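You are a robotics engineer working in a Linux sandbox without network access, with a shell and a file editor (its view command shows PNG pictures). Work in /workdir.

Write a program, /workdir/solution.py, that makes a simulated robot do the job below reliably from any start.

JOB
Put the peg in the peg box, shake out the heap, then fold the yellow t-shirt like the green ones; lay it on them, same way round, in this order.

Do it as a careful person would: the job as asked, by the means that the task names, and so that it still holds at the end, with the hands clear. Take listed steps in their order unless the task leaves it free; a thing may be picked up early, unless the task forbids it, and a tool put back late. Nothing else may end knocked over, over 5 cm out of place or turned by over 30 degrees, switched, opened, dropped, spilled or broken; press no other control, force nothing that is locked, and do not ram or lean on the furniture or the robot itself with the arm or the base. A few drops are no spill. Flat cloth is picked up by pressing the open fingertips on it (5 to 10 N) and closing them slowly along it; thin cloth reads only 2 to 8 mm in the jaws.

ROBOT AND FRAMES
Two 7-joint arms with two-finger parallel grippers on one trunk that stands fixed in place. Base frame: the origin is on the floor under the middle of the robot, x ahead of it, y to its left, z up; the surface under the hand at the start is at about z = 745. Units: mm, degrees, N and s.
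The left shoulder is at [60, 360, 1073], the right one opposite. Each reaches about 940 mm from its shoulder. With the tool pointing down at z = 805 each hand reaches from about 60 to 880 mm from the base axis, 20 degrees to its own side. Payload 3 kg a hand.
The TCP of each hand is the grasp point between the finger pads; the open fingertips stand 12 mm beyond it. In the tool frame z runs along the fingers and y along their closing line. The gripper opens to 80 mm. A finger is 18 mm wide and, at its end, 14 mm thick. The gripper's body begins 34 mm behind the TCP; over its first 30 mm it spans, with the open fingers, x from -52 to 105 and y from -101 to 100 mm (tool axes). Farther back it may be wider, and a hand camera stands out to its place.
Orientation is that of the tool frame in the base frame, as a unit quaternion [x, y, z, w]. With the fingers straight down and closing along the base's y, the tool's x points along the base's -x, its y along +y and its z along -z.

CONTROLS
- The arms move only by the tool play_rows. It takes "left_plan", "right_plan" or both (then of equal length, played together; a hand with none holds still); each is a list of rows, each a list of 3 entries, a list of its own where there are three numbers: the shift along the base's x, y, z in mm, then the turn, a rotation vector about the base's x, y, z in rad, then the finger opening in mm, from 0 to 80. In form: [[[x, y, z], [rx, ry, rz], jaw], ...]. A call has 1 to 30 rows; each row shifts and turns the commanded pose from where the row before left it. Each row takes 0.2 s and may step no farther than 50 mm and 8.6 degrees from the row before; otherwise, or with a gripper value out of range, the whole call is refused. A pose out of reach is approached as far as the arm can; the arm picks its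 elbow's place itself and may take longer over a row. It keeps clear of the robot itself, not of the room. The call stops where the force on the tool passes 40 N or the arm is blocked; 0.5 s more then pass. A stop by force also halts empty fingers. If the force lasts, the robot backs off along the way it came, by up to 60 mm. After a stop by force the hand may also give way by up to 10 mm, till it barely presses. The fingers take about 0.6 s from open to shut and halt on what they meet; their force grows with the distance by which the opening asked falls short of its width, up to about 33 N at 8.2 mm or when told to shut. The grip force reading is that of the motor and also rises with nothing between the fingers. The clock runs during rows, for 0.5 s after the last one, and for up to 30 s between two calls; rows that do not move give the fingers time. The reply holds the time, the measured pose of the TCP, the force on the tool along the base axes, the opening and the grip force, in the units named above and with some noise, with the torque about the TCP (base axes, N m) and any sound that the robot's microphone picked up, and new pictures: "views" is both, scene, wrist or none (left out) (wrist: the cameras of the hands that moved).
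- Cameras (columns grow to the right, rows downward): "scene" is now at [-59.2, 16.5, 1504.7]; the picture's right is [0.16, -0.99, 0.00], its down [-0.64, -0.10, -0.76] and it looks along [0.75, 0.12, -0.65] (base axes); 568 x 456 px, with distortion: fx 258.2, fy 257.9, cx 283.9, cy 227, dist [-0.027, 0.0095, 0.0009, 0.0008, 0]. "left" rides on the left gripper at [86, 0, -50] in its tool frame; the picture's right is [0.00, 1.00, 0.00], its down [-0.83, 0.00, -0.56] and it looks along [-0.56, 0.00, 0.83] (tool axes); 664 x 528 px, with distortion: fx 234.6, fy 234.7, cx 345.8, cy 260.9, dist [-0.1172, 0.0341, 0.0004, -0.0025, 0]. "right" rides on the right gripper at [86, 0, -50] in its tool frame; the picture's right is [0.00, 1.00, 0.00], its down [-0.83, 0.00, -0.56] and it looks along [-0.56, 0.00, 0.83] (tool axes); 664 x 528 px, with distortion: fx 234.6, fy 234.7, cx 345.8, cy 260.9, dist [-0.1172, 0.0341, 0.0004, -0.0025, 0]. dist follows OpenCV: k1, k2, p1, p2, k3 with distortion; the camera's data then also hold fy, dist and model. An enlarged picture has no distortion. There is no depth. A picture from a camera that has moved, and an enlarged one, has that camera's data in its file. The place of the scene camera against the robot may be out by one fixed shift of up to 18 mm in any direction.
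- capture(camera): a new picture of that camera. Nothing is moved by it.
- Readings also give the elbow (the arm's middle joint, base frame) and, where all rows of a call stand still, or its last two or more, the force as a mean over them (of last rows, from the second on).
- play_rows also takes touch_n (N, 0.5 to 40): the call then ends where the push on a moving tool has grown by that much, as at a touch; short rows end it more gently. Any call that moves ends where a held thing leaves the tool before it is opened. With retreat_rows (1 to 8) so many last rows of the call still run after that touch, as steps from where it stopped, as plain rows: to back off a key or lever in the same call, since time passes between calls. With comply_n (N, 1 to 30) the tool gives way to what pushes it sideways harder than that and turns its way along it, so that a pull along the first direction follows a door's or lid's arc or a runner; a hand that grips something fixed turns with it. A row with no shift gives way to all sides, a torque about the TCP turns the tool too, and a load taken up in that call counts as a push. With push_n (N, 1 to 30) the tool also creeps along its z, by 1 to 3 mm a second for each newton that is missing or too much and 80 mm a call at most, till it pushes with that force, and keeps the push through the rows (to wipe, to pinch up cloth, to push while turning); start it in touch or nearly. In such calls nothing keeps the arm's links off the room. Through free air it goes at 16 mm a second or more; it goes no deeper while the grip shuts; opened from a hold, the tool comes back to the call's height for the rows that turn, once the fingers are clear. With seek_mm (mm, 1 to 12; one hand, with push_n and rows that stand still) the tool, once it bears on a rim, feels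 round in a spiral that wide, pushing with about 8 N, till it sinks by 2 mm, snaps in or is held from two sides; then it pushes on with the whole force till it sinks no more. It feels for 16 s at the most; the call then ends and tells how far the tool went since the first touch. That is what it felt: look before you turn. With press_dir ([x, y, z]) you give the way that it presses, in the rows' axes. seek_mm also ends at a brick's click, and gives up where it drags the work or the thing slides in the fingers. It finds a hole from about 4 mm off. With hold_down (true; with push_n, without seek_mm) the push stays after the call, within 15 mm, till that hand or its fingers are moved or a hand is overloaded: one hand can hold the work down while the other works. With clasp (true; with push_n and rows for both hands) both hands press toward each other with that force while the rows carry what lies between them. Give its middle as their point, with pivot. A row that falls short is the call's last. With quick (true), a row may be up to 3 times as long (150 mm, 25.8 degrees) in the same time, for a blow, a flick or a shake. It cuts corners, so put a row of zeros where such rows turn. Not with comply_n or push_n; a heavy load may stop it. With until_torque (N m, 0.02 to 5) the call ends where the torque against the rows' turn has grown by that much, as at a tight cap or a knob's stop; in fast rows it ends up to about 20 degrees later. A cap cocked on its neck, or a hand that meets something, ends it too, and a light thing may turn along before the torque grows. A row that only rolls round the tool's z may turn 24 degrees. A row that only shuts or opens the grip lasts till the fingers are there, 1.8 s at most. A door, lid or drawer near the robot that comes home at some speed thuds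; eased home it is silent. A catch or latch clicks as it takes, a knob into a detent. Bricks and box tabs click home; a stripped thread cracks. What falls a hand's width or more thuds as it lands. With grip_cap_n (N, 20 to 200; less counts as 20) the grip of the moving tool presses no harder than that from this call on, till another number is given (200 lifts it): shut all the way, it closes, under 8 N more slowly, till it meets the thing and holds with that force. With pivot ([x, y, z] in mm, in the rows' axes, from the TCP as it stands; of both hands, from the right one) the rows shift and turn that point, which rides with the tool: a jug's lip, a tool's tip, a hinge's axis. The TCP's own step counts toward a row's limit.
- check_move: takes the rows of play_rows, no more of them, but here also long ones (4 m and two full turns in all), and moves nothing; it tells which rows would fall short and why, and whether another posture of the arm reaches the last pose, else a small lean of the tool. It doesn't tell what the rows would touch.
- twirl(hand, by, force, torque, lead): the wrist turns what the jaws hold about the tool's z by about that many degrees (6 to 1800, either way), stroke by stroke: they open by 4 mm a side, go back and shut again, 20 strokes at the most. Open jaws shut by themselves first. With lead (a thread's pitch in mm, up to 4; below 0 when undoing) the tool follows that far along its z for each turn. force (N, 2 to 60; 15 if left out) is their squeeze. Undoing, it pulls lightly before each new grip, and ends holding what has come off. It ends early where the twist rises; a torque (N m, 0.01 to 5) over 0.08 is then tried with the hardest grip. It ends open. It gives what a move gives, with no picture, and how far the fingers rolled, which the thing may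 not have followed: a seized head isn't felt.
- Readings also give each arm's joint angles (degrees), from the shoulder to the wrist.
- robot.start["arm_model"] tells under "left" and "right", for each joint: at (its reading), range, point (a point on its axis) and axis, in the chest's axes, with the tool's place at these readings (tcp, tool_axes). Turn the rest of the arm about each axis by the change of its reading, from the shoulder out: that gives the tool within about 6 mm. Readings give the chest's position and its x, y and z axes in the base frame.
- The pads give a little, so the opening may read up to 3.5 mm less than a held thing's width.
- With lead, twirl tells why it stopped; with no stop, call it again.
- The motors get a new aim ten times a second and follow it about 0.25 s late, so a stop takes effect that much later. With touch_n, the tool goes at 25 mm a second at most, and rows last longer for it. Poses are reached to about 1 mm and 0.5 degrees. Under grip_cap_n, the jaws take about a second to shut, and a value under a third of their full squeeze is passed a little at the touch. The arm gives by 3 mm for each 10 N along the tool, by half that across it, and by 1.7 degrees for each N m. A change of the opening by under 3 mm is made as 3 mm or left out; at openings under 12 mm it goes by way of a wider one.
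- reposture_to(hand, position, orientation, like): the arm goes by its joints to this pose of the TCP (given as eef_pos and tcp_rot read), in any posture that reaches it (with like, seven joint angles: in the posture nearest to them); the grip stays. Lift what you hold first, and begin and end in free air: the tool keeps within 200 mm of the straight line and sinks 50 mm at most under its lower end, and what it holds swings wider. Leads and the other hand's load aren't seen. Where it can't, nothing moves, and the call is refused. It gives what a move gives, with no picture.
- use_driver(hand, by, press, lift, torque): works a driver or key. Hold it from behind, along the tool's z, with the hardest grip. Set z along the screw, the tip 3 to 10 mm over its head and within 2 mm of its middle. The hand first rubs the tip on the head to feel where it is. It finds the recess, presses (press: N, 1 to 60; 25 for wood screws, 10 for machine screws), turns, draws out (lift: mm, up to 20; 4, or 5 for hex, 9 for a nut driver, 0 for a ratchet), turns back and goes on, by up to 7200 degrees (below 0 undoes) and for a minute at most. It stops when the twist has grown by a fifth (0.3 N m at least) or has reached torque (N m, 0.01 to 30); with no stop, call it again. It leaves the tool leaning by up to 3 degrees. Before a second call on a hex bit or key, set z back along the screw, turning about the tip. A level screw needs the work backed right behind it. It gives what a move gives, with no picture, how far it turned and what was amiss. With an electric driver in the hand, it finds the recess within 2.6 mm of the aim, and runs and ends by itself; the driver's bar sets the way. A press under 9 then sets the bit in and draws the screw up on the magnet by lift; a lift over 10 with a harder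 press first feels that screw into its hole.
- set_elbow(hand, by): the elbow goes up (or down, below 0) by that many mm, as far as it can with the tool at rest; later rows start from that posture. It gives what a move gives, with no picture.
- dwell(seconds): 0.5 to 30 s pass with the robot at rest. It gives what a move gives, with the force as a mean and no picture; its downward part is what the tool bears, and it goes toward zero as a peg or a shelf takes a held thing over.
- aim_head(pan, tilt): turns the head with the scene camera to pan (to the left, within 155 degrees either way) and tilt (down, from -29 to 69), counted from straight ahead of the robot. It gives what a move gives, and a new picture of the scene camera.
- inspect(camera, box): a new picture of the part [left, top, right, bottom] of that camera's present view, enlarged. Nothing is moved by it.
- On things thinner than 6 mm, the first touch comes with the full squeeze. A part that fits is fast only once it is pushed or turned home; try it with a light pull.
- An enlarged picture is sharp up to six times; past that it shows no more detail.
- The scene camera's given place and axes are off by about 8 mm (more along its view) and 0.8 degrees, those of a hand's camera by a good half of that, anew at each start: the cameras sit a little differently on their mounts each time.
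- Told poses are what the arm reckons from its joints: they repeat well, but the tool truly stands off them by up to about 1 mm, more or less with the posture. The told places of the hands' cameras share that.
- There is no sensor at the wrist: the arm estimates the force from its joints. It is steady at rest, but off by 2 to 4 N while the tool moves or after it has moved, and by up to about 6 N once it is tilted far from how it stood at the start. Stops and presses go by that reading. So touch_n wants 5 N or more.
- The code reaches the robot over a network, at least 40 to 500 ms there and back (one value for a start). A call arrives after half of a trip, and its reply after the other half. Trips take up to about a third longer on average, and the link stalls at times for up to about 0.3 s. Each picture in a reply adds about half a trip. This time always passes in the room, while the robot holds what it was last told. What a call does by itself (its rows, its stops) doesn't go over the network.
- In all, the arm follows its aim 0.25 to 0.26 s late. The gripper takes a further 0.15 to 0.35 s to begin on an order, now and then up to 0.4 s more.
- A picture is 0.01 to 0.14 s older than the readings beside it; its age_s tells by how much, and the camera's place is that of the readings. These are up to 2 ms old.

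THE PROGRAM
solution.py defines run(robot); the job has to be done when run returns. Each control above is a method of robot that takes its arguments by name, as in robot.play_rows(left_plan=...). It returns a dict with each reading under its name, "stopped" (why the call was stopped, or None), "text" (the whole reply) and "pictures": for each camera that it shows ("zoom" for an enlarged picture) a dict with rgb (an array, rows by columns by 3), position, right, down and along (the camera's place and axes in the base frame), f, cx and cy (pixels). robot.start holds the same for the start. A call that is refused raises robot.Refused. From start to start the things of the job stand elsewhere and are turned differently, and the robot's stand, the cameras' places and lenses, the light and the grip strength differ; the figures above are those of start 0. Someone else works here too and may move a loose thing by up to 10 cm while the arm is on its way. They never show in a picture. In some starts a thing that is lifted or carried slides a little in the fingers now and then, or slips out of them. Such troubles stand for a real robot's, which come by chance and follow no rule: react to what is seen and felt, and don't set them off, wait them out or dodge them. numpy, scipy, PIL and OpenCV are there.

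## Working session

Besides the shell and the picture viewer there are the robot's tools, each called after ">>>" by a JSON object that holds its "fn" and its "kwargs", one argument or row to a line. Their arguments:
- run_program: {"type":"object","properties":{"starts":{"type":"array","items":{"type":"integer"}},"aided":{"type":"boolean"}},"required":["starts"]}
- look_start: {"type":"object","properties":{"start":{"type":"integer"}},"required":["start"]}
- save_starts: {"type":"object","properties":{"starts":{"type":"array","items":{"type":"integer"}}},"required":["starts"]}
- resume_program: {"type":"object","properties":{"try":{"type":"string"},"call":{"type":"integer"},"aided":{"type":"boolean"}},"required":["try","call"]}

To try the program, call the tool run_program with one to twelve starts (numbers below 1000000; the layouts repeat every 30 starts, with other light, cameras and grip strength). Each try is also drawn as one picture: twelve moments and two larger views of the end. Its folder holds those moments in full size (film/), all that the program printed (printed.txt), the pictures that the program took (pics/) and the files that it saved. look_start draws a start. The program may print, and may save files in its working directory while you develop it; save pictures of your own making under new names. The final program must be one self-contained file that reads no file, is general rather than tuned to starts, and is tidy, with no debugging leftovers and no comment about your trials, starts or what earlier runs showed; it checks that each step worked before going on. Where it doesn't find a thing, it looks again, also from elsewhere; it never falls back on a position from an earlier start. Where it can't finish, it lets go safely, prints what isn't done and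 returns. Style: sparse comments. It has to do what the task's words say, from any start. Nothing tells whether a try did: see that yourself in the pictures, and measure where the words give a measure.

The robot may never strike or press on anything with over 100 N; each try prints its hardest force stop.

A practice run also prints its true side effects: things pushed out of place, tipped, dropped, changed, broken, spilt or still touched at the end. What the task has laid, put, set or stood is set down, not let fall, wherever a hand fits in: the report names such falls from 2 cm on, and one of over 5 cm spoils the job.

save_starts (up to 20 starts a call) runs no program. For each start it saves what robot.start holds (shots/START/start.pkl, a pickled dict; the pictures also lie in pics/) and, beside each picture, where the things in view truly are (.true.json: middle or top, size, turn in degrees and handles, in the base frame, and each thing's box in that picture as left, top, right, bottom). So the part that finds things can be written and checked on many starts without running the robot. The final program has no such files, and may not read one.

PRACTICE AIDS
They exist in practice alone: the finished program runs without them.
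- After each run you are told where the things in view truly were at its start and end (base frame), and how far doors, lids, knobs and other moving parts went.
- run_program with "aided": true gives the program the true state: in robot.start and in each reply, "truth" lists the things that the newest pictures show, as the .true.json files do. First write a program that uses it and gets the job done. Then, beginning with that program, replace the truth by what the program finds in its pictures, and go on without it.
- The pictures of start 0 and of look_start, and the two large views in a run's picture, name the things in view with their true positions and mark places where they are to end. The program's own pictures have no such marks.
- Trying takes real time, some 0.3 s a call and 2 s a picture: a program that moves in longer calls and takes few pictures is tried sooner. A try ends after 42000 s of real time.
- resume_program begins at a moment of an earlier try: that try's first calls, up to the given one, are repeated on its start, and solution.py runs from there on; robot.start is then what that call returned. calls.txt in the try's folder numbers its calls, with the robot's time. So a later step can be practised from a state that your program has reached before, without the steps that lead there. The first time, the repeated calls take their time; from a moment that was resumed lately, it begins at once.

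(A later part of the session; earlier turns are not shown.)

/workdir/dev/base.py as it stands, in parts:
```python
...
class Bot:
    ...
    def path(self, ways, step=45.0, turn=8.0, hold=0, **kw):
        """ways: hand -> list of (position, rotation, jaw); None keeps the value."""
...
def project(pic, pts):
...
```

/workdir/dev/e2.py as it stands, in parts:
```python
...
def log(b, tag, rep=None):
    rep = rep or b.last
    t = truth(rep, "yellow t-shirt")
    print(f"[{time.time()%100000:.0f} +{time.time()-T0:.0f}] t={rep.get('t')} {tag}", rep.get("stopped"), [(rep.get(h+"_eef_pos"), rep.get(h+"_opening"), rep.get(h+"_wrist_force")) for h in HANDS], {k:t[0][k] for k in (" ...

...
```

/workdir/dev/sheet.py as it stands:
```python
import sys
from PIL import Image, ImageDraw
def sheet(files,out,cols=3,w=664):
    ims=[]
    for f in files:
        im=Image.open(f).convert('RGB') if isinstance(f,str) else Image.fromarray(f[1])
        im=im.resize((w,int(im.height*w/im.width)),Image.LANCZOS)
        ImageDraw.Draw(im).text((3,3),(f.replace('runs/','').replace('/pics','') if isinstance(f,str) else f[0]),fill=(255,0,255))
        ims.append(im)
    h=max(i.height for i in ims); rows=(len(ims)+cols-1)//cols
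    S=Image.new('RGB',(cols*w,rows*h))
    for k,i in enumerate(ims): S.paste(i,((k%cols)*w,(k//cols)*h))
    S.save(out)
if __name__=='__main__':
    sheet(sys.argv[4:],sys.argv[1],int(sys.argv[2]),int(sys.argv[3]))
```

View /workdir/out/a.png

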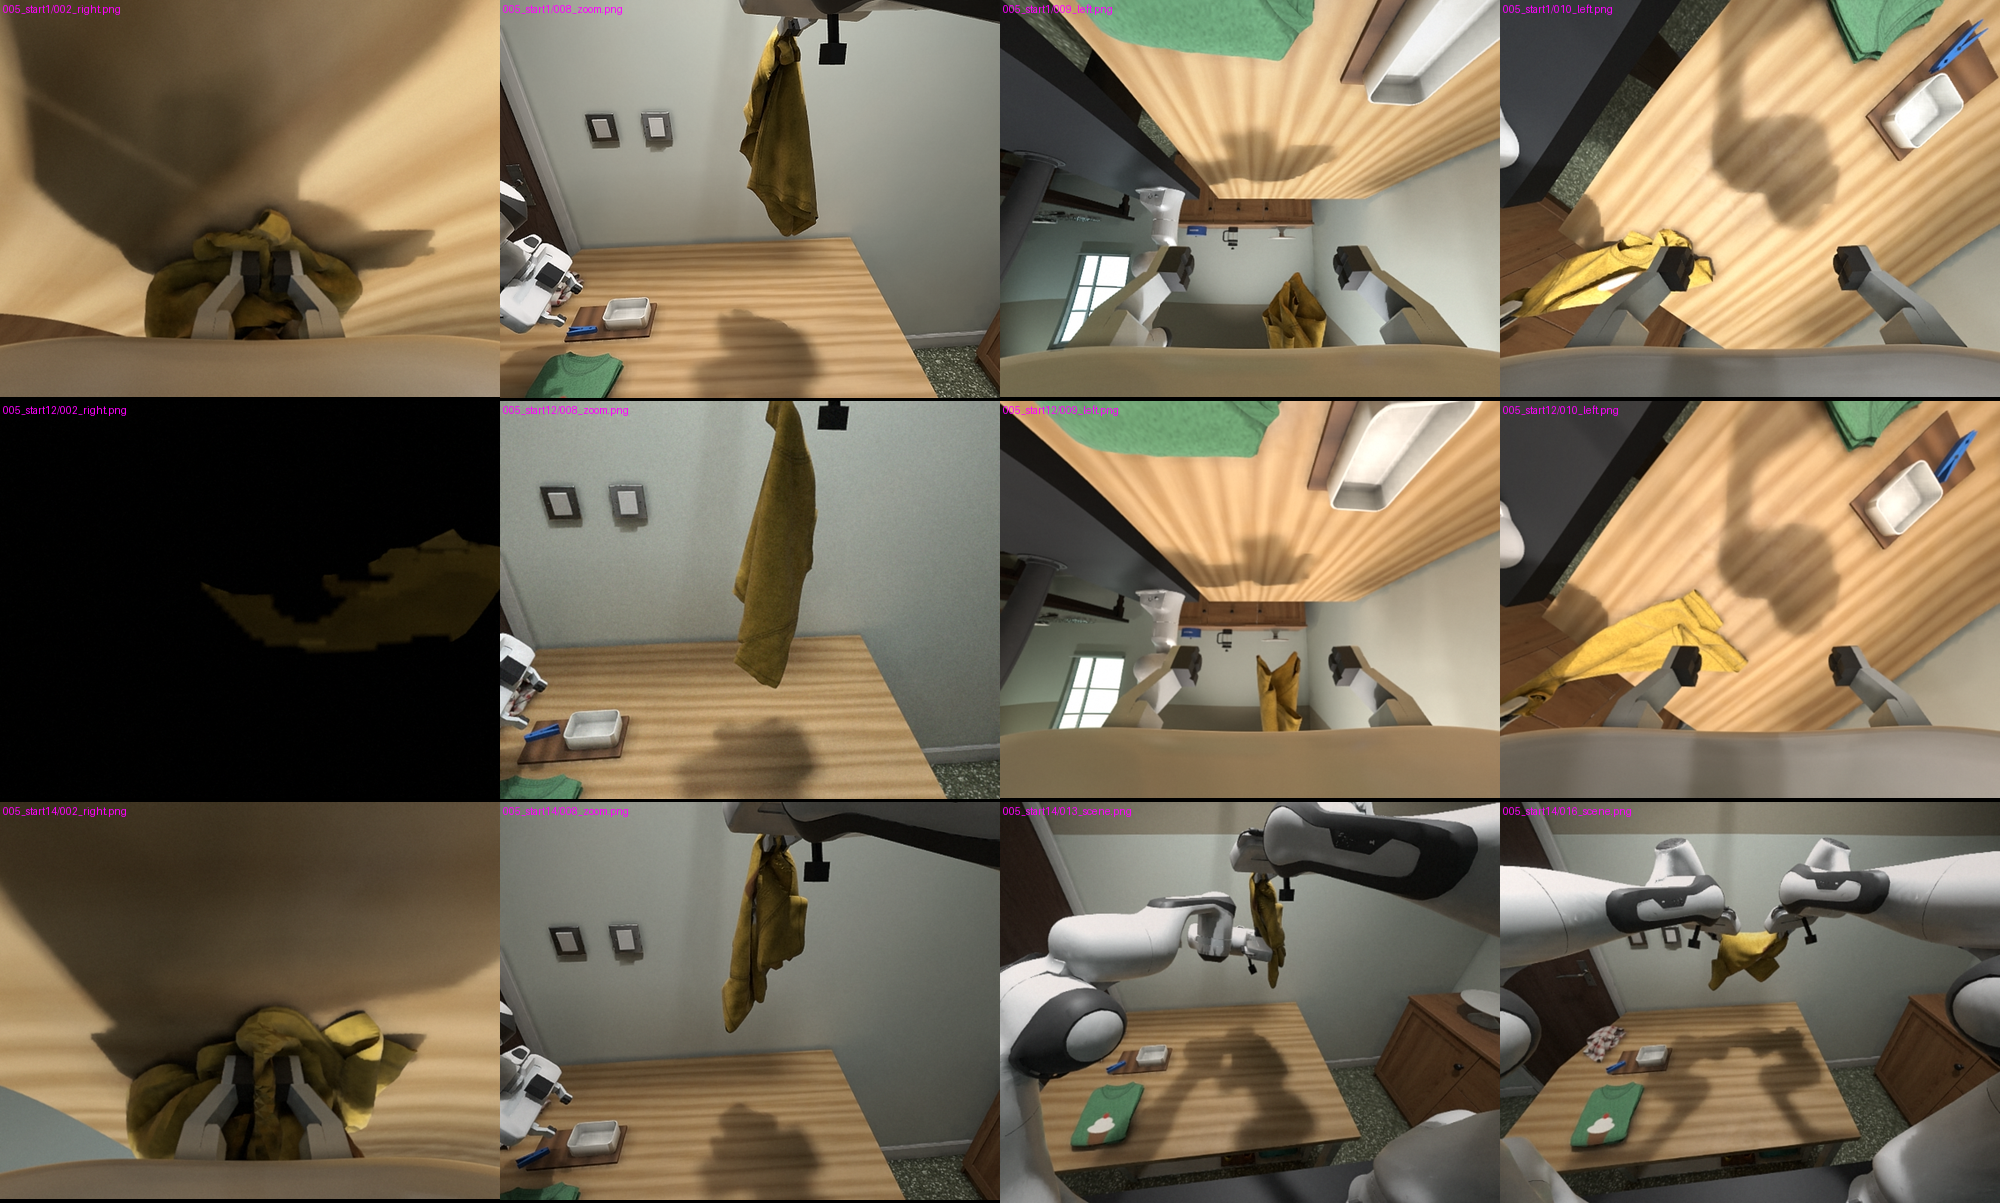

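```bash
cd /workdir; cat > dev/t2.py <<'E'
import sys; sys.path.insert(0,'dev')
from base import *
import pickle, json
from sheet import sheet
np.set_printoptions(precision=2,suppress=True,linewidth=200)
ims=[]
for s in range(30):
    d=pickle.load(open(f'shots/{s}/start.pkl','rb'))
    T={}
    for c in ['scene','left','right']:
        for t in json.load(open(f'shots/{s}/pics/000_{c}.true.json'))['things']: T.setdefault(t['name'],t)
    out=[]
    for c in ['scene','right']:
        pic=d['pictures'][c]; im=pic['rgb'].astype(float)
        def col(P,r):
            g=np.stack(np.meshgrid(np.linspace(-r,r,9),np.linspace(-r,r,9),[0]),-1).reshape(-1,3)+P
            uv=project(pic,g).round().astype(int); ok=(uv[:,0]>=0)&(uv[:,0]<im.shape[1])&(uv[:,1]>=0)&(uv[:,1]<im.shape[0])
            return np.median(im[uv[ok,1],uv[ok,0]],0) if ok.any() else np.zeros(3)
        y=np.array(T['yellow t-shirt']['centre'])
        out+=[col(y+[-20,0,30],40).astype(int),col(np.array([y[0]-150,y[1]+200,745]),80).astype(int)]
    print(s,*out)
    ims.append((str(s),d['pictures']['left']['rgb'][:400]))
sheet(ims,'out/a.png',5,400)
E
python3 dev/t2.py
```

```text
0 [106  79  26] [203 161 105] [215 172  71] [228 183 122]
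1 [149 122  62] [216 175 125] [215 181  84] [218 177 129]
2 [171 137  77] [143 115  79] [203 169  77] [144 116  83]
3 [83 80 73] [203 166 116] [204 164  74] [218 176 121]
4 [199 159  63] [196 152  94] [230 190  80] [238 193 129]
5 [88 78 59] [185 155 112] [161 137  66] [177 150 113]
6 [201 163  71] [209 166 108] [165 136  59] [174 144  97]
7 [252 223  98] [254 234 148] [239 190  80] [241 191 130]
8 [150 124  57] [194 158 107] [175 141  62] [192 155 109]
9 [149 126  64] [204 173 120] [201 166  73] [197 159 109]
10 [172 141  66] [163 134  89] [208 172  76] [174 145  97]
11 [187 152  71] [197 156 104] [166 135  58] [168 135  92]
12 [104  79  32] [203 167 121] [116  94  40] [197 166 127]
13 [150 128  89] [213 187 141] [206 181  83] [216 193 144]
14 [156 128  57] [163 132  93] [160 136  62] [164 139 104]
15 [133 109  55] [199 169 126] [181 151  70] [202 168 121]
16 [174 144  66] [189 155 108] [185 150  64] [192 158 111]
17 [181 148  68] [198 163 111] [206 167  79] [210 169 115]
18 [212 176  79] [218 175 115] [209 174  78] [211 172 117]
19 [197 160  71] [211 174 118] [184 154  63] [194 163 111]
20 [164 132  58] [138 111  74] [180 150  66] [169 138  93]
21 [169 135  64] [181 150 103] [196 164  75] [213 175 127]
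22 [82 65 25] [131 103  70] [70 60 24] [115  99  74]
23 [181 153  73] [181 148 104] [182 143  63] [180 138  94]
24 [181 145  66] [193 152  98] [204 159  66] [206 159 102]
25 [185 151  74] [234 192 135] [181 166  83] [198 181 137]
26 [177 139  64] [197 155 105] [198 156  71] [220 176 124]
27 [140 117  52] [188 157 104] [210 173  71] [226 187 126]
28 [155 128  57] [166 134  88] [142 119  51] [138 115  80]
29 [206 172  76] [212 173 119] [220 184  85] [218 181 132]
```

View /workdir/out/a.png

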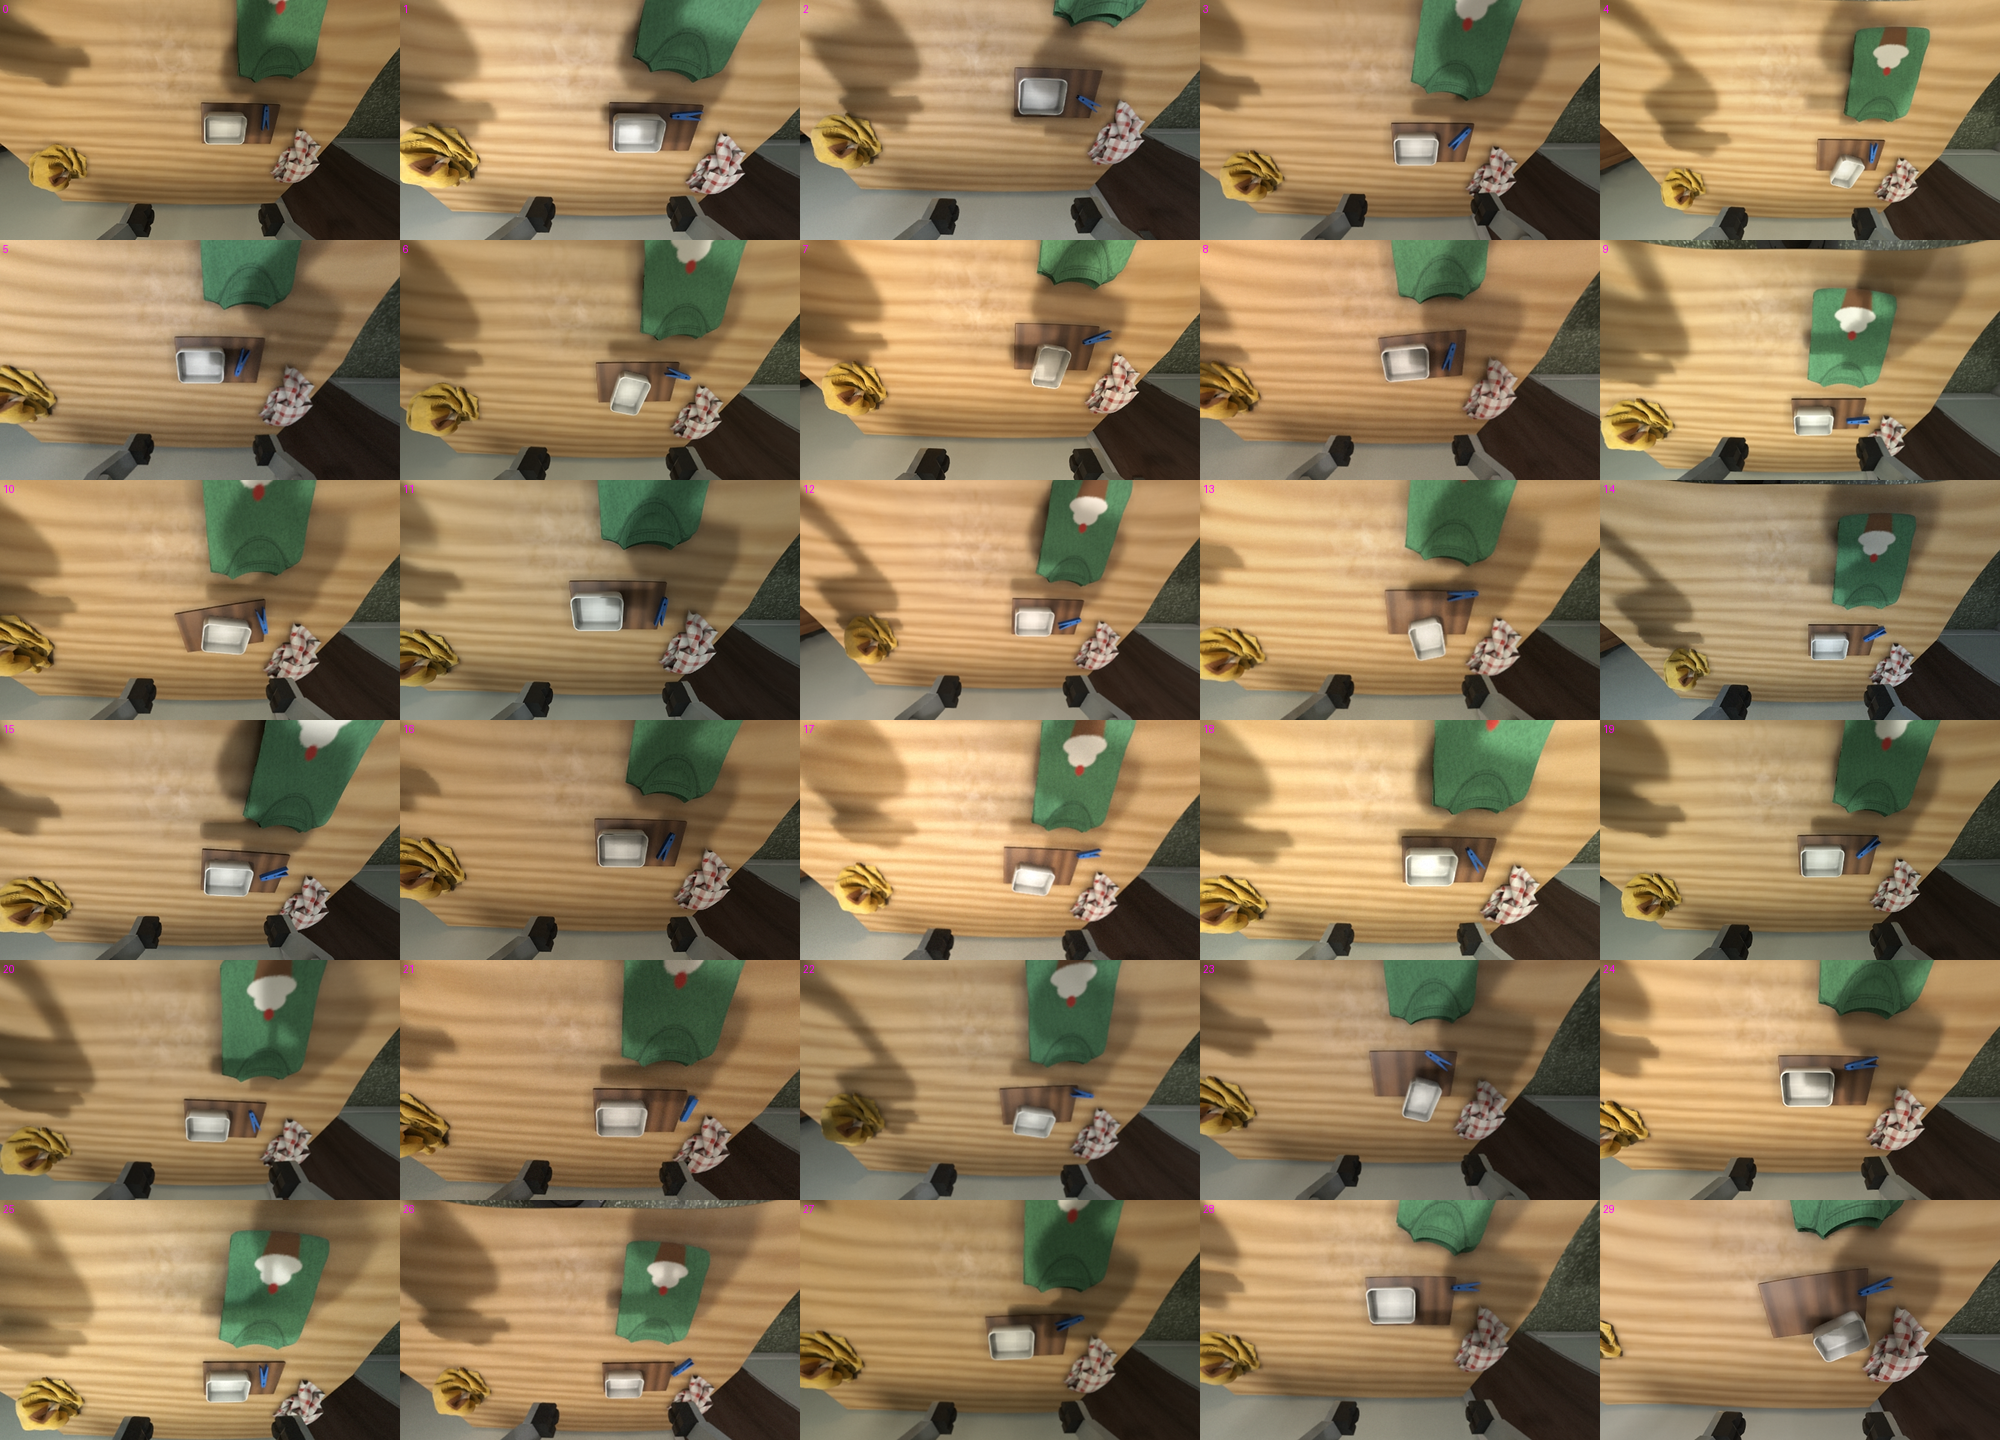

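```bash
cd /workdir; cat > dev/t3.py <<'E'
import sys; sys.path.insert(0,'dev')
from base import *
import pickle, json
from PIL import Image
from sheet import sheet
def yel(rgb):
    L=np.log(cv2.GaussianBlur(rgb.astype(np.float32),(0,0),0.8)+6)
    return (L[...,1]-L[...,2])-1.5*np.abs(L[...,0]-L[...,1]-0.15)
ims=[]
for f in ['shots/7/pics/000_scene.png','shots/0/pics/000_left.png','shots/27/pics/000_left.png','shots/22/pics/000_right.png','runs/005_start12/pics/010_left.png','runs/005_start12/pics/008_zoom.png','runs/005_start1/pics/010_left.png','runs/005_start1/pics/002_right.png']:
    rgb=np.array(Image.open(f).convert('RGB')); y=yel(rgb)
    ims.append((f,cv2.applyColorMap(np.clip(y*255,0,255).astype(np.uint8),cv2.COLORMAP_TURBO)[...,::-1].copy()))
sheet(ims,'out/a.png',4,450)
E
python3 dev/t3.py
```

```text
(no output)
```

View /workdir/out/a.png

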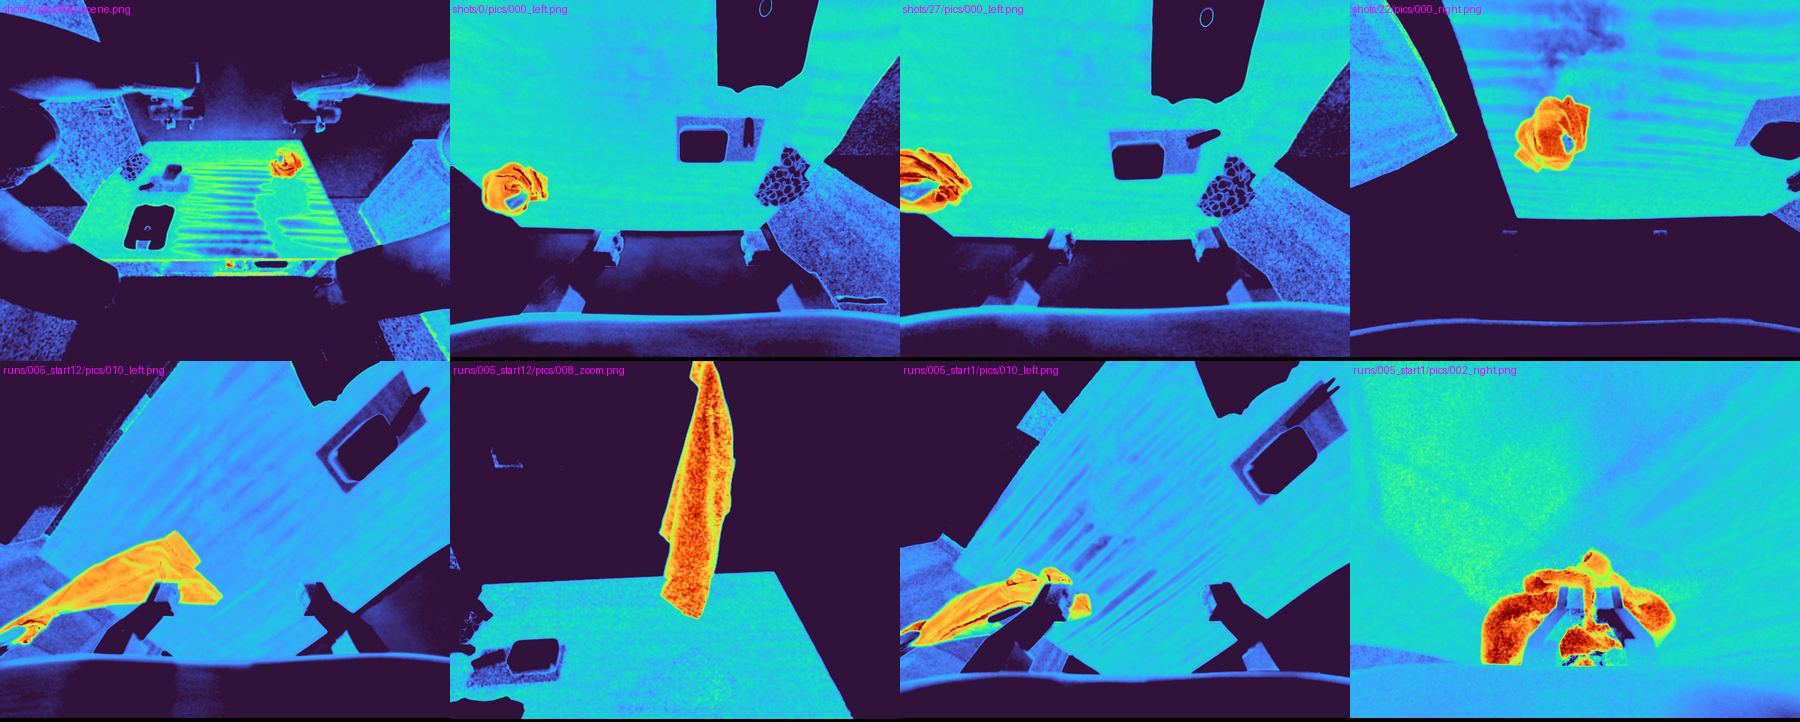

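```bash
cd /workdir; cat > dev/base.py <<'E'
import math
import numpy as np
import cv2
from scipy import ndimage as ndi
from scipy.spatial.transform import Rotation as Rot

HANDS = ("left", "right")
SIDE = {"left": 1, "right": -1}
OTHER = {"left": "right", "right": "left"}
SHOULDER = {h: np.array([60.0, 360.0 * SIDE[h], 1073.0]) for h in HANDS}
DOWN = Rot.from_quat([0, 1, 0, 0])
TABLE = 745.0
TIP = 12.0
STILL = [0.0, 0.0, 0.0]


def unit(v):
    v = np.asarray(v, float)
    return v / max(np.linalg.norm(v), 1e-9)


def dist(a, b):
    return float(np.linalg.norm(np.subtract(a, b)))


def heading(v):
    return math.degrees(math.atan2(v[1], v[0]))


def toward(deg):
    return np.array([math.cos(math.radians(deg)), math.sin(math.radians(deg))])


def nearest(angle, to, period=360.0):
    return to + (angle - to + period / 2) % period - period / 2


def rotation(pose):
    """A pose is x, y, z, yaw and the lean of the fingertips toward x and y."""
    return Rot.from_rotvec(np.radians([pose[5], -pose[4], 0])) * Rot.from_euler("z", pose[3], degrees=True) * DOWN


def stretch_of(hand, pose):
    """Distance from shoulder to wrist; the arm is straight at 719 mm."""
    z = rotation(pose).apply([0, 0, 1])
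    d = pose[:3] - 207 * z - SHOULDER[hand]
    return np.linalg.norm(d - 88 * unit(d - (d @ z) * z))


def pose_at(hand, xy, z, yaw, lean=(0, 0)):
    """The pose, leaned outward as far as the reach requires."""
    pose = np.array([xy[0], xy[1], z, yaw, lean[0], lean[1]], float)
    out = unit(pose[:2] - SHOULDER[hand][:2])
    for _ in range(25):
        if stretch_of(hand, pose) < 698:
            break
        pose[4:] += 2 * out
    return pose


class Arms:
    def __init__(self, robot):
        self.robot = robot
        self.last = robot.start
        self.jaw = {h: 0.0 if self.last[h + "_finger_force"] > 5 else min(80.0, self.opening(h)) for h in HANDS}

    def opening(self, hand):
        return self.last[hand + "_opening"]

    def force(self, hand):
        return np.array(self.last[hand + "_wrist_force"], float)

    def pose(self, hand):
        p = np.array(self.last[hand + "_eef_pos"], float)
        rot = Rot.from_quat(self.last[hand + "_tcp_rot"])
        z = rot.apply([0, 0, 1])
        lean = unit(z[:2]) * math.degrees(math.acos(np.clip(-z[2], -1, 1)))
        x = Rot.from_rotvec(np.radians([-lean[1], lean[0], 0])).apply(rot.apply([-1, 0, 0]))
        middle = heading(p - SHOULDER[hand]) - 45 * SIDE[hand]
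        return np.array([*p, nearest(heading(x), middle), *lean])

    def move(self, *steps, speed=80.0, **options):
        """Each step maps hands to poses; it may also hold 'jaw', 'speed' and 'wait'."""
        hands = [h for h in HANDS if any(h in s or h in s.get("jaw", {}) for s in steps)]
        now = {h: self.pose(h) for h in hands}
        plans = {h: [] for h in hands}
        for step in steps:
            self.jaw.update(step.get("jaw", {}))
            goal = {h: np.asarray(step.get(h, now[h]), float) for h in hands}
            v = step.get("speed", speed)
            n = step.get("wait", 1)
            for h in hands:
                d = goal[h] - now[h]
                turn = abs(d[3]) + np.linalg.norm(d[4:]) * 1.5
                n = max(n, math.ceil(np.linalg.norm(d[:3]) / v), math.ceil(turn / (18 if v > 48 else 8)))
            for h in hands:
                way = np.linspace(now[h], goal[h], n + 1)
                for a, b in zip(way, way[1:]):
                    turn = (rotation(b) * rotation(a).inv()).as_rotvec()
                    plans[h].append([(b - a)[:3].tolist(), np.round(turn, 9).tolist(), float(self.jaw[h])])
            now = goal
        return self.play(plans, **options)

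    def play(self, plans, views=None, **options):
        n = len(next(iter(plans.values())))
        for i in range(0, n, 30):
            call = {h + "_plan": rows[i:i + 30] for h, rows in plans.items()}
            if any(np.linalg.norm(r[0]) > 49.5 or np.linalg.norm(r[1]) > 0.148 for rows in call.values() for r in rows):
                call["quick"] = True
            if views and i + 30 >= n:
                call["views"] = views
            self.last = self.robot.play_rows(**call, **options)
            if self.last["stopped"]:
                break
        return self.last


def project(pic, pts):
    d = np.asarray(pts, float) - pic["position"]
    z = np.maximum(d @ pic["along"], 1e-3)
    x, y = np.clip(d @ pic["right"] / z, -5, 5), np.clip(d @ pic["down"] / z, -5, 5)
    k1, k2, p1, p2, k3 = pic.get("dist", np.zeros(5))
    r2 = x * x + y * y
    s = 1 + r2 * (k1 + r2 * (k2 + r2 * k3))
    u = x * s + 2 * p1 * x * y + p2 * (r2 + 2 * x * x)
    v = y * s + p1 * (r2 + 2 * y * y) + 2 * p2 * x * y
    return np.stack([pic["cx"] + pic["f"] * u, pic["cy"] + pic.get("fy", pic["f"]) * v], -1)


class Plan:
    """A picture redrawn as the level plane at height z, seen from above."""

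    def __init__(self, pic, z=TABLE, cell=2.0, xs=(160, 1120), ys=(-820, 820)):
        self.cell, self.origin = cell, np.array([xs[1], ys[1]], float)
        x, y = np.meshgrid(np.arange(xs[1], xs[0], -cell), np.arange(ys[1], ys[0], -cell), indexing="ij")
        uv = project(pic, np.stack([x, y, np.full_like(x, z)], -1)).astype(np.float32)
        self.rgb = cv2.remap(pic["rgb"], uv[..., 0], uv[..., 1], cv2.INTER_LINEAR)
        log = np.log(cv2.GaussianBlur(self.rgb.astype(np.float32), (0, 0), 0.8) + 6)
        self.rg, self.gb = log[..., 0] - log[..., 1], log[..., 1] - log[..., 2]

    def points(self, mask):
        return self.origin - self.cell * np.argwhere(mask)

    def yellow(self):
        wood = (self.rg > 0.05) & (self.rg < 0.4) & (self.gb > 0.18) & (self.gb < 0.56)
        rg, gb = (np.median(self.rg[wood]), np.median(self.gb[wood])) if wood.any() else (0.2, 0.37)
        return self.gb - gb - 1.5 * np.maximum(np.abs(self.rg - rg + 0.03) - 0.03, 0) > 0.2


def largest(mask):
    labels, n = ndi.label(ndi.binary_opening(mask, iterations=1))
    if n == 0:
        return np.zeros_like(mask)
    return ndi.binary_fill_holes(labels == 1 + np.argmax(np.bincount(labels.ravel())[1:]))


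def viewpoint(hand, xy, height, yaw):
    """The pose that puts the hand's camera that high over xy, with its clear field centred there."""
    pose = np.array([0, 0, 0, yaw, *(-17 * toward(yaw))], float)
    pose[:3] = np.array([xy[0], xy[1], TABLE + height]) - rotation(pose).apply([86, 0, -50])
    back = unit(SHOULDER[hand][:2] - pose[:2])
    while stretch_of(hand, pose) > 690:
        pose[:2] += back * height * 0.0175
        pose[4:] -= back
    return pose
E
cat > dev/dbg.py <<'E'


import time
T0 = time.time()
def truth(rep, name):
    return [t for t in rep.get("truth", []) if t["name"] == name]

class Spy:
    def __init__(self, robot):
        self._r = robot; self.start = robot.start; self.Refused = robot.Refused; self.n = 0
        self.shirt = (truth(robot.start, "yellow t-shirt") or [None])[0]
    def __getattr__(self, name):
        def call(**kw):
            self.n += 1
            rep = getattr(self._r, name)(**kw)
            hs = [h for h in HANDS if h + "_plan" in kw]
            s = f"#{self.n} +{time.time()-T0:.0f} t={rep.get('t')} {name} " + " ".join(f"{k}={v}" for k, v in kw.items() if "plan" not in k)
            if hs: s += f" rows={len(kw[hs[0]+'_plan'])}"
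            for h in hs:
                s += f" | {h[0]} {rep[h+'_eef_pos']} o={rep[h+'_opening']} F={rep[h+'_wrist_force']} q={[int(v) for v in rep[h+'_joint angles']]}"
            if rep.get("stopped"): s += f" STOPPED {rep['stopped']}"
            extra = [l for l in rep["text"].split("\n") if not l.startswith(("t:", "left_", "right_", "chest", "head pan", "left joints", "right joints", "pictures"))]
            if extra and name not in ("capture", "inspect"): s += f" TEXT {extra}"
            t = truth(rep, "yellow t-shirt")
            if t:
                self.shirt = t[0]
                s += "\n      T " + str([[int(v) for v in p] for p in t[0]["own_corners"] + [t[0]["neck"]]]) + " " + str({k: v for k, v in t[0].items() if k not in ("name", "own_corners", "neck", "corners", "centre", "box")})
            print(s, flush=True)
            return rep
        return call
E
cat > dev/e3.py <<'E'


def pinch(A, spots, opening=40, slow=False, z=TABLE):
    up = {h: A.pose(h) for h in spots}
    for h in up: up[h][2] = max(up[h][2], z + 70)
    jaw = {h: opening for h in spots}
    P = lambda dz: {h: pose_at(h, xy, z + TIP + dz, yaw) for h, (xy, yaw) in spots.items()}
    A.move({**up, "jaw": jaw}, P(70), {**P(12), "speed": 30})
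    rows = [[[0, 0, -8], STILL, opening], [STILL, STILL, opening], [STILL, STILL, opening]]
    if slow:
        rows += [[[0.3 * (-1) ** k, 0, 0], STILL, opening * (5 - k) / 6] for k in range(6)]
    rows += [[STILL, STILL, 0]]
    A.play({h: rows for h in spots}, push_n=7, views="wrist")
    A.jaw.update({h: 0 for h in spots})

def shake(poses, amp=70, n=2):
    low = {h: p - [0, 0, amp, 0, 0, 0] for h, p in poses.items()}
    return [{**low, "speed": 140}, {**poses, "speed": 140}] * n

def snap(R):
    R.inspect(camera="scene", box=[150, 60, 510, 400])
    return np.array(R.shirt["own_corners"] + [R.shirt["neck"]])

def tip_of(pts, score):
    p = pts[np.argsort(score)[-5:]].mean(0)
    near = pts[np.linalg.norm(pts - p, axis=1) < 50]
    return p, unit(near.mean(0) - p)

def drag(A, R, h, Y0, low=880):
    o = OTHER[h]
    if h == "right":
        a, b = np.array([580, Y0 - 80]), np.array([480, Y0 - 560])
    else:
        a, b = np.array([740, max(Y0 - 380, -170)]), np.array([320, Y0 - 120])
    yaw = -90 * SIDE[h] if h == "right" else -45
    top = {h: pose_at(h, a, 1290, yaw)}
    p = A.pose(h); p[2] += 150
    away = pose_at(o, (480, 430 * SIDE[o] + min(0, a[1]) * (o == "right")), 1100, -90 * SIDE[o])
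    first = {h: pose_at(h, p[:2], p[2], p[3])}
    if A.jaw[o] == 0:
        A.move(first, {"jaw": {o: 80}}, {**top, o: away}, *shake(top))
    else:
        A.move(first, {**top, o: away}, *shake(top))
    snap(R)
    m = a + (b - a) * 0.3
    r = A.move({h: pose_at(h, b, low, yaw), "speed": 60}, {o: viewpoint(o, m + [0, 60 * SIDE[o]], 400, -90 * SIDE[o])}, views="both")
    plan = Plan(r["pictures"][o], TABLE + 4)
    pts = plan.points(largest(plan.yellow()))
    p, v = tip_of(pts, pts @ unit(a - b))
    print("tip", p, v)
    return p, v

def hang(A, R, Y0, d, x, test):
    yc = max(Y0 - 300, -260)
    P = lambda d, z=1200: {h: pose_at(h, (x, yc + SIDE[h] * d / 2), z, -90 * SIDE[h]) for h in HANDS}
    up = {h: A.pose(h) for h in HANDS}
    for h in up: up[h][2] = max(up[h][2], 860)
    A.move(up, P(d), {"wait": 1})
    if test:
        A.move(P(530), speed=10, touch_n=6)
    d = dist(A.pose("left")[:3], A.pose("right")[:3]) - (20 if test else 0)
    A.move(P(d), *shake(P(d)))
    snap(R)
    return d, yc

def lay(A, R, d, yc, x0, x1, z0=1100):
    P = lambda x, z: {h: pose_at(h, (x, yc + SIDE[h] * d / 2), z, -90 * SIDE[h]) for h in HANDS}
    A.move(P(x0, z0), {**P(x1, 790), "speed": 60}, {**P(x1, 763), "speed": 30})
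    return snap(R)

def release(A, R, hands, c, jaw=40):
    up = {h: A.pose(h) + [0, 0, 70, 0, 0, 0] for h in hands}
    A.move({"jaw": {h: jaw for h in hands}}, {**up, "speed": 40}, {"right": viewpoint("right", c, 480, 0), "left": pose_at("left", (520, 380), 1050, -45), "jaw": {"right": 80}}, views="both")
    return np.array(R.shirt["own_corners"] + [R.shirt["neck"]])

def arc(A, ends, n=6, rise=0.42):
    st = {h: A.pose(h) for h in ends}
    steps = []
    for t in np.linspace(0, math.pi, n + 1)[1:]:
        s = {"speed": 48}
        for h, e in ends.items():
            f = (1 - math.cos(t)) / 2
            s[h] = pose_at(h, st[h][:2] + (e - st[h][:2]) * f, st[h][2] + 10 * f + math.sin(t) * rise * dist(e, st[h][:2]), st[h][3])
        steps.append(s)
    return steps

def run(robot):
    R = Spy(robot); A = Arms(R)
    heap = R.shirt; c = np.array(heap["centre"]); C = np.array(heap["own_corners"])
    mode = {(773,-251):"F1",(765,-211):"F2",(729,-288):"F3",(746,-299):"F4",(713,-329):"F5",
            (844,-253):"Gtop",(779,-361):"Gtop",(810,-370):"Gtop",(673,-548):"Gtop",(798,-275):"Gdeep",(781,-380):"Gdeep",(771,-351):"Gedge"}[(int(c[0]), int(c[1]))]
    Y0 = truth(robot.start, "small board")[0]["centre"][1] - 120
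    print("MODE", mode, Y0)
    if mode[0] == "G":
        if mode == "Gedge":
            v = unit((c - C[3])[:2]); pinch(A, {"right": (C[3][:2] + 4 * v, heading(v))})
        else:
            z, o = (815, 50) if mode == "Gtop" else (785, 60)
            A.move({"right": pose_at("right", c, 900, 45), "jaw": {"right": o}}, {"right": pose_at("right", c, z, 45), "speed": 40}, {"jaw": {"right": 0}}, views="wrist")
        p, v = drag(A, R, "right", Y0, 800)
        pinch(A, {"left": (p + 14 * v, nearest(heading(v), -90))})
        p, v = drag(A, R, "left", Y0)
        pinch(A, {"right": (p + 14 * v, nearest(heading(v), 70))})
        for k in range(2):
            d, yc = hang(A, R, Y0, 400, 700, True)
            if k == 1: break
            lay(A, R, d, yc, 700, 330)
            pic = R.inspect(camera="scene", box=[150, 160, 510, 400])["pictures"]["zoom"]
            plan = Plan(pic, TABLE + 4); pts = plan.points(largest(plan.yellow()))
            p, v = tip_of(pts, pts[:, 0])
            h = "left" if p[1] > yc else "right"
            r = A.move({"jaw": {h: 50}}, {h: A.pose(h) + [0, 0, 70, 0, 0, 0]}, {h: viewpoint(h, p + [-80, SIDE[h] * 40], 400, -90 * SIDE[h]), "jaw": {h: 80}}, views="wrist")
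            plan = Plan(r["pictures"][h], TABLE + 4); pts = plan.points(largest(plan.yellow()))
            p, v = tip_of(pts, np.where(pts[:, 0] > 450, np.linalg.norm(pts - A.pose(OTHER[h])[:2], axis=1), 0))
            print("tip", h, p, v)
            yaw = nearest(heading(v), -90 * SIDE[h])
            pinch(A, {h: (p + 14 * v, np.clip(yaw, -190, 190))})
        return
    v = unit((c - C[2])[:2])
    pinch(A, {"right": (C[2][:2] + 12 * v, nearest(heading(v), 70))}, slow=mode in ("F1", "F2"))
    drag(A, R, "right", Y0)
    C = np.array(R.shirt["own_corners"])
    v = unit(A.pose("right")[:2] - C[3][:2])
    pinch(A, {"left": (C[3][:2] + 14 * v, nearest(heading(v), -90))}, slow=mode in ("F1", "F2"))
    x0, x1 = (720, 340) if mode in ("F1", "F3", "F5") else (330, 700)
    d, yc = hang(A, R, Y0, 420, 600, True)
    C = lay(A, R, d, yc, x0, x1)
    mid = C[:4, :2].mean(0)
    if mode != "F5":
        C = release(A, R, HANDS, mid)
    hem = dict(zip(HANDS, sorted(C[:2, :2], key=lambda p: -p[1])))
    slv = dict(zip(HANDS, sorted(C[2:4, :2], key=lambda p: -p[1])))
    u = unit(hem["left"] - hem["right"]); o = (hem["left"] + hem["right"]) / 2
    w = np.array([u[1], -u[0]]); w *= np.sign(w @ (mid - o))
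    W = dist(hem["left"], hem["right"])
    print("W", W, "span", dist(slv["left"], slv["right"]), "neck", (C[4, :2] - o) @ w)
    yaw = heading(u) - 90
    mirror = lambda p, s: p - 2 * ((p - o) @ u - s * 92) * u
    if mode == "F3":
        pinch(A, {h: (hem[h] - SIDE[h] * 14 * u + 8 * w, yaw - 90 * SIDE[h]) for h in HANDS})
        d, yc = hang(A, R, Y0, W - 28, 700, False)
        lay(A, R, d, yc, 760, 310, 1160)
        release(A, R, HANDS, mid)
    elif mode in ("F1", "F5"):
        for h in HANDS:
            s = SIDE[h]
            if mode == "F1":
                pinch(A, {h: (slv[h] - 35 * w - s * 22 * u, yaw)})
            steps = arc(A, {h: mirror(A.pose(h)[:2], s)})
            back = steps[-1][h] + [0, 0, 70, 0, 0, 0]
            A.move(*steps, {"jaw": {h: 40}}, {h: back, "speed": 40}, {h: back + [0, s * 330, 60, 0, 0, 0]})
            C = snap(R)
        hem = dict(zip(HANDS, sorted(C[:2, :2], key=lambda p: -p[1])))
        for h in HANDS:
            s = SIDE[h]
            pinch(A, {h: (hem[h] + 25 * w - s * 6 * u, yaw)})
            steps = arc(A, {h: mirror(A.pose(h)[:2], s)})
            back = steps[-1][h] + [0, 0, 70, 0, 0, 0]
            A.move(*steps, {"jaw": {h: 40}}, {h: back, "speed": 40}, {h: back + [0, s * 250, 60, 0, 0, 0]})
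            snap(R)
        release(A, R, HANDS, mid)
    else:
        for h in HANDS:
            s = SIDE[h]
            a, b = sorted([slv[h] - 35 * w - s * 22 * u, hem[h] + 25 * w - s * 6 * u], key=lambda p: p[0])
            pre = {OTHER[h]: pose_at(OTHER[h], a - [0, s * 250], 900, yaw), h: pose_at(h, b, 900, yaw)}
            A.move(pre)
            pinch(A, {OTHER[h]: (a, yaw), h: (b, yaw)}, slow=mode == "F2")
            A.move(*arc(A, {g: mirror(A.pose(g)[:2], s) for g in HANDS}), views="both")
            up = {g: A.pose(g) + [0, 0, 70, 0, 0, 0] for g in HANDS}
            A.move({"jaw": {g: 40 for g in HANDS}}, {**up, "speed": 40}, {g: up[g] + [0, SIDE[g] * 250, 100, 0, 0, 0] for g in HANDS})
            snap(R)
        release(A, R, HANDS, mid)
E
cat > dev/mock.py <<'E'
"""Smoke test: static pictures, ideal arms."""
import sys, pickle, json, importlib.util, numpy as np, copy
from scipy.spatial.transform import Rotation as Rot
class Refused(Exception): pass
class Mock:
    Refused=Refused
    def __init__(s,k,M):
        s.M=M; s.start=pickle.load(open(f'/workdir/shots/{k}/start.pkl','rb')); T={}
        for c in ['scene','left','right']:
            for t in json.load(open(f'/workdir/shots/{k}/pics/000_{c}.true.json'))['things']: T.setdefault(t['name'],t)
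        s.start['truth']=list(T.values()); s.s=dict(s.start); s.s['pictures']=dict(s.s['pictures'],zoom=s.s['pictures']['scene']); s.s['text']=''
    def play_rows(s,quick=False,views=None,**kw):
        for h in('left','right'):
            P=kw.get(h+'_plan')
            if P is None: continue
            assert 1<=len(P)<=30; json.dumps(P)
            p=np.array(s.s[h+'_eef_pos']); q=Rot.from_quat(s.s[h+'_tcp_rot'])
            for d,w,j in P:
                assert np.linalg.norm(d)<=(150 if quick else 50) and np.degrees(np.linalg.norm(w))<=(25.8 if quick else 8.6) and 0<=j<=80,(d,w,j)
                assert not(quick and 'push_n' in kw)
                p=p+d; q=Rot.from_rotvec(w)*q
            s.s[h+'_eef_pos']=p.round(1).tolist(); s.s[h+'_tcp_rot']=q.as_quat().tolist(); s.s[h+'_opening']=max(j,4); n=len(P)
        s.s['t']=round(s.s['t']+n*.2+.8,1)
        return dict(s.s)
    def capture(s,**k): return dict(s.s)
    inspect=aim_head=capture
if __name__=='__main__':
    spec=importlib.util.spec_from_file_location('sol','/workdir/solution.py'); M=importlib.util.module_from_spec(spec); spec.loader.exec_module(M)
    for k in sys.argv[1:]:
        m=Mock(int(k),M); M.run(m); print('END',k,m.s['t'])
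E
cat dev/base.py dev/dbg.py dev/e3.py > solution.py; python3 dev/mock.py 1 14 12 8 16 0 2 3 9 4 6 7 | grep -E "END|MODE"
```

```text
MODE F1 245.0
END 1 69.8
MODE F2 295.0
END 14 60.8
MODE F3 245.0
END 12 45.4
MODE F4 245.0
END 8 56.4
MODE F5 195.0
END 16 61.6
MODE Gtop 295.0
END 0 51.2
MODE Gtop 195.0
END 2 50.0
MODE Gtop 145.0
END 3 52.2
MODE Gtop -5.0
END 9 50.4
MODE Gdeep 295.0
END 4 51.6
MODE Gdeep 143.0
END 6 51.0
MODE Gedge 195.0
END 7 51.6
```

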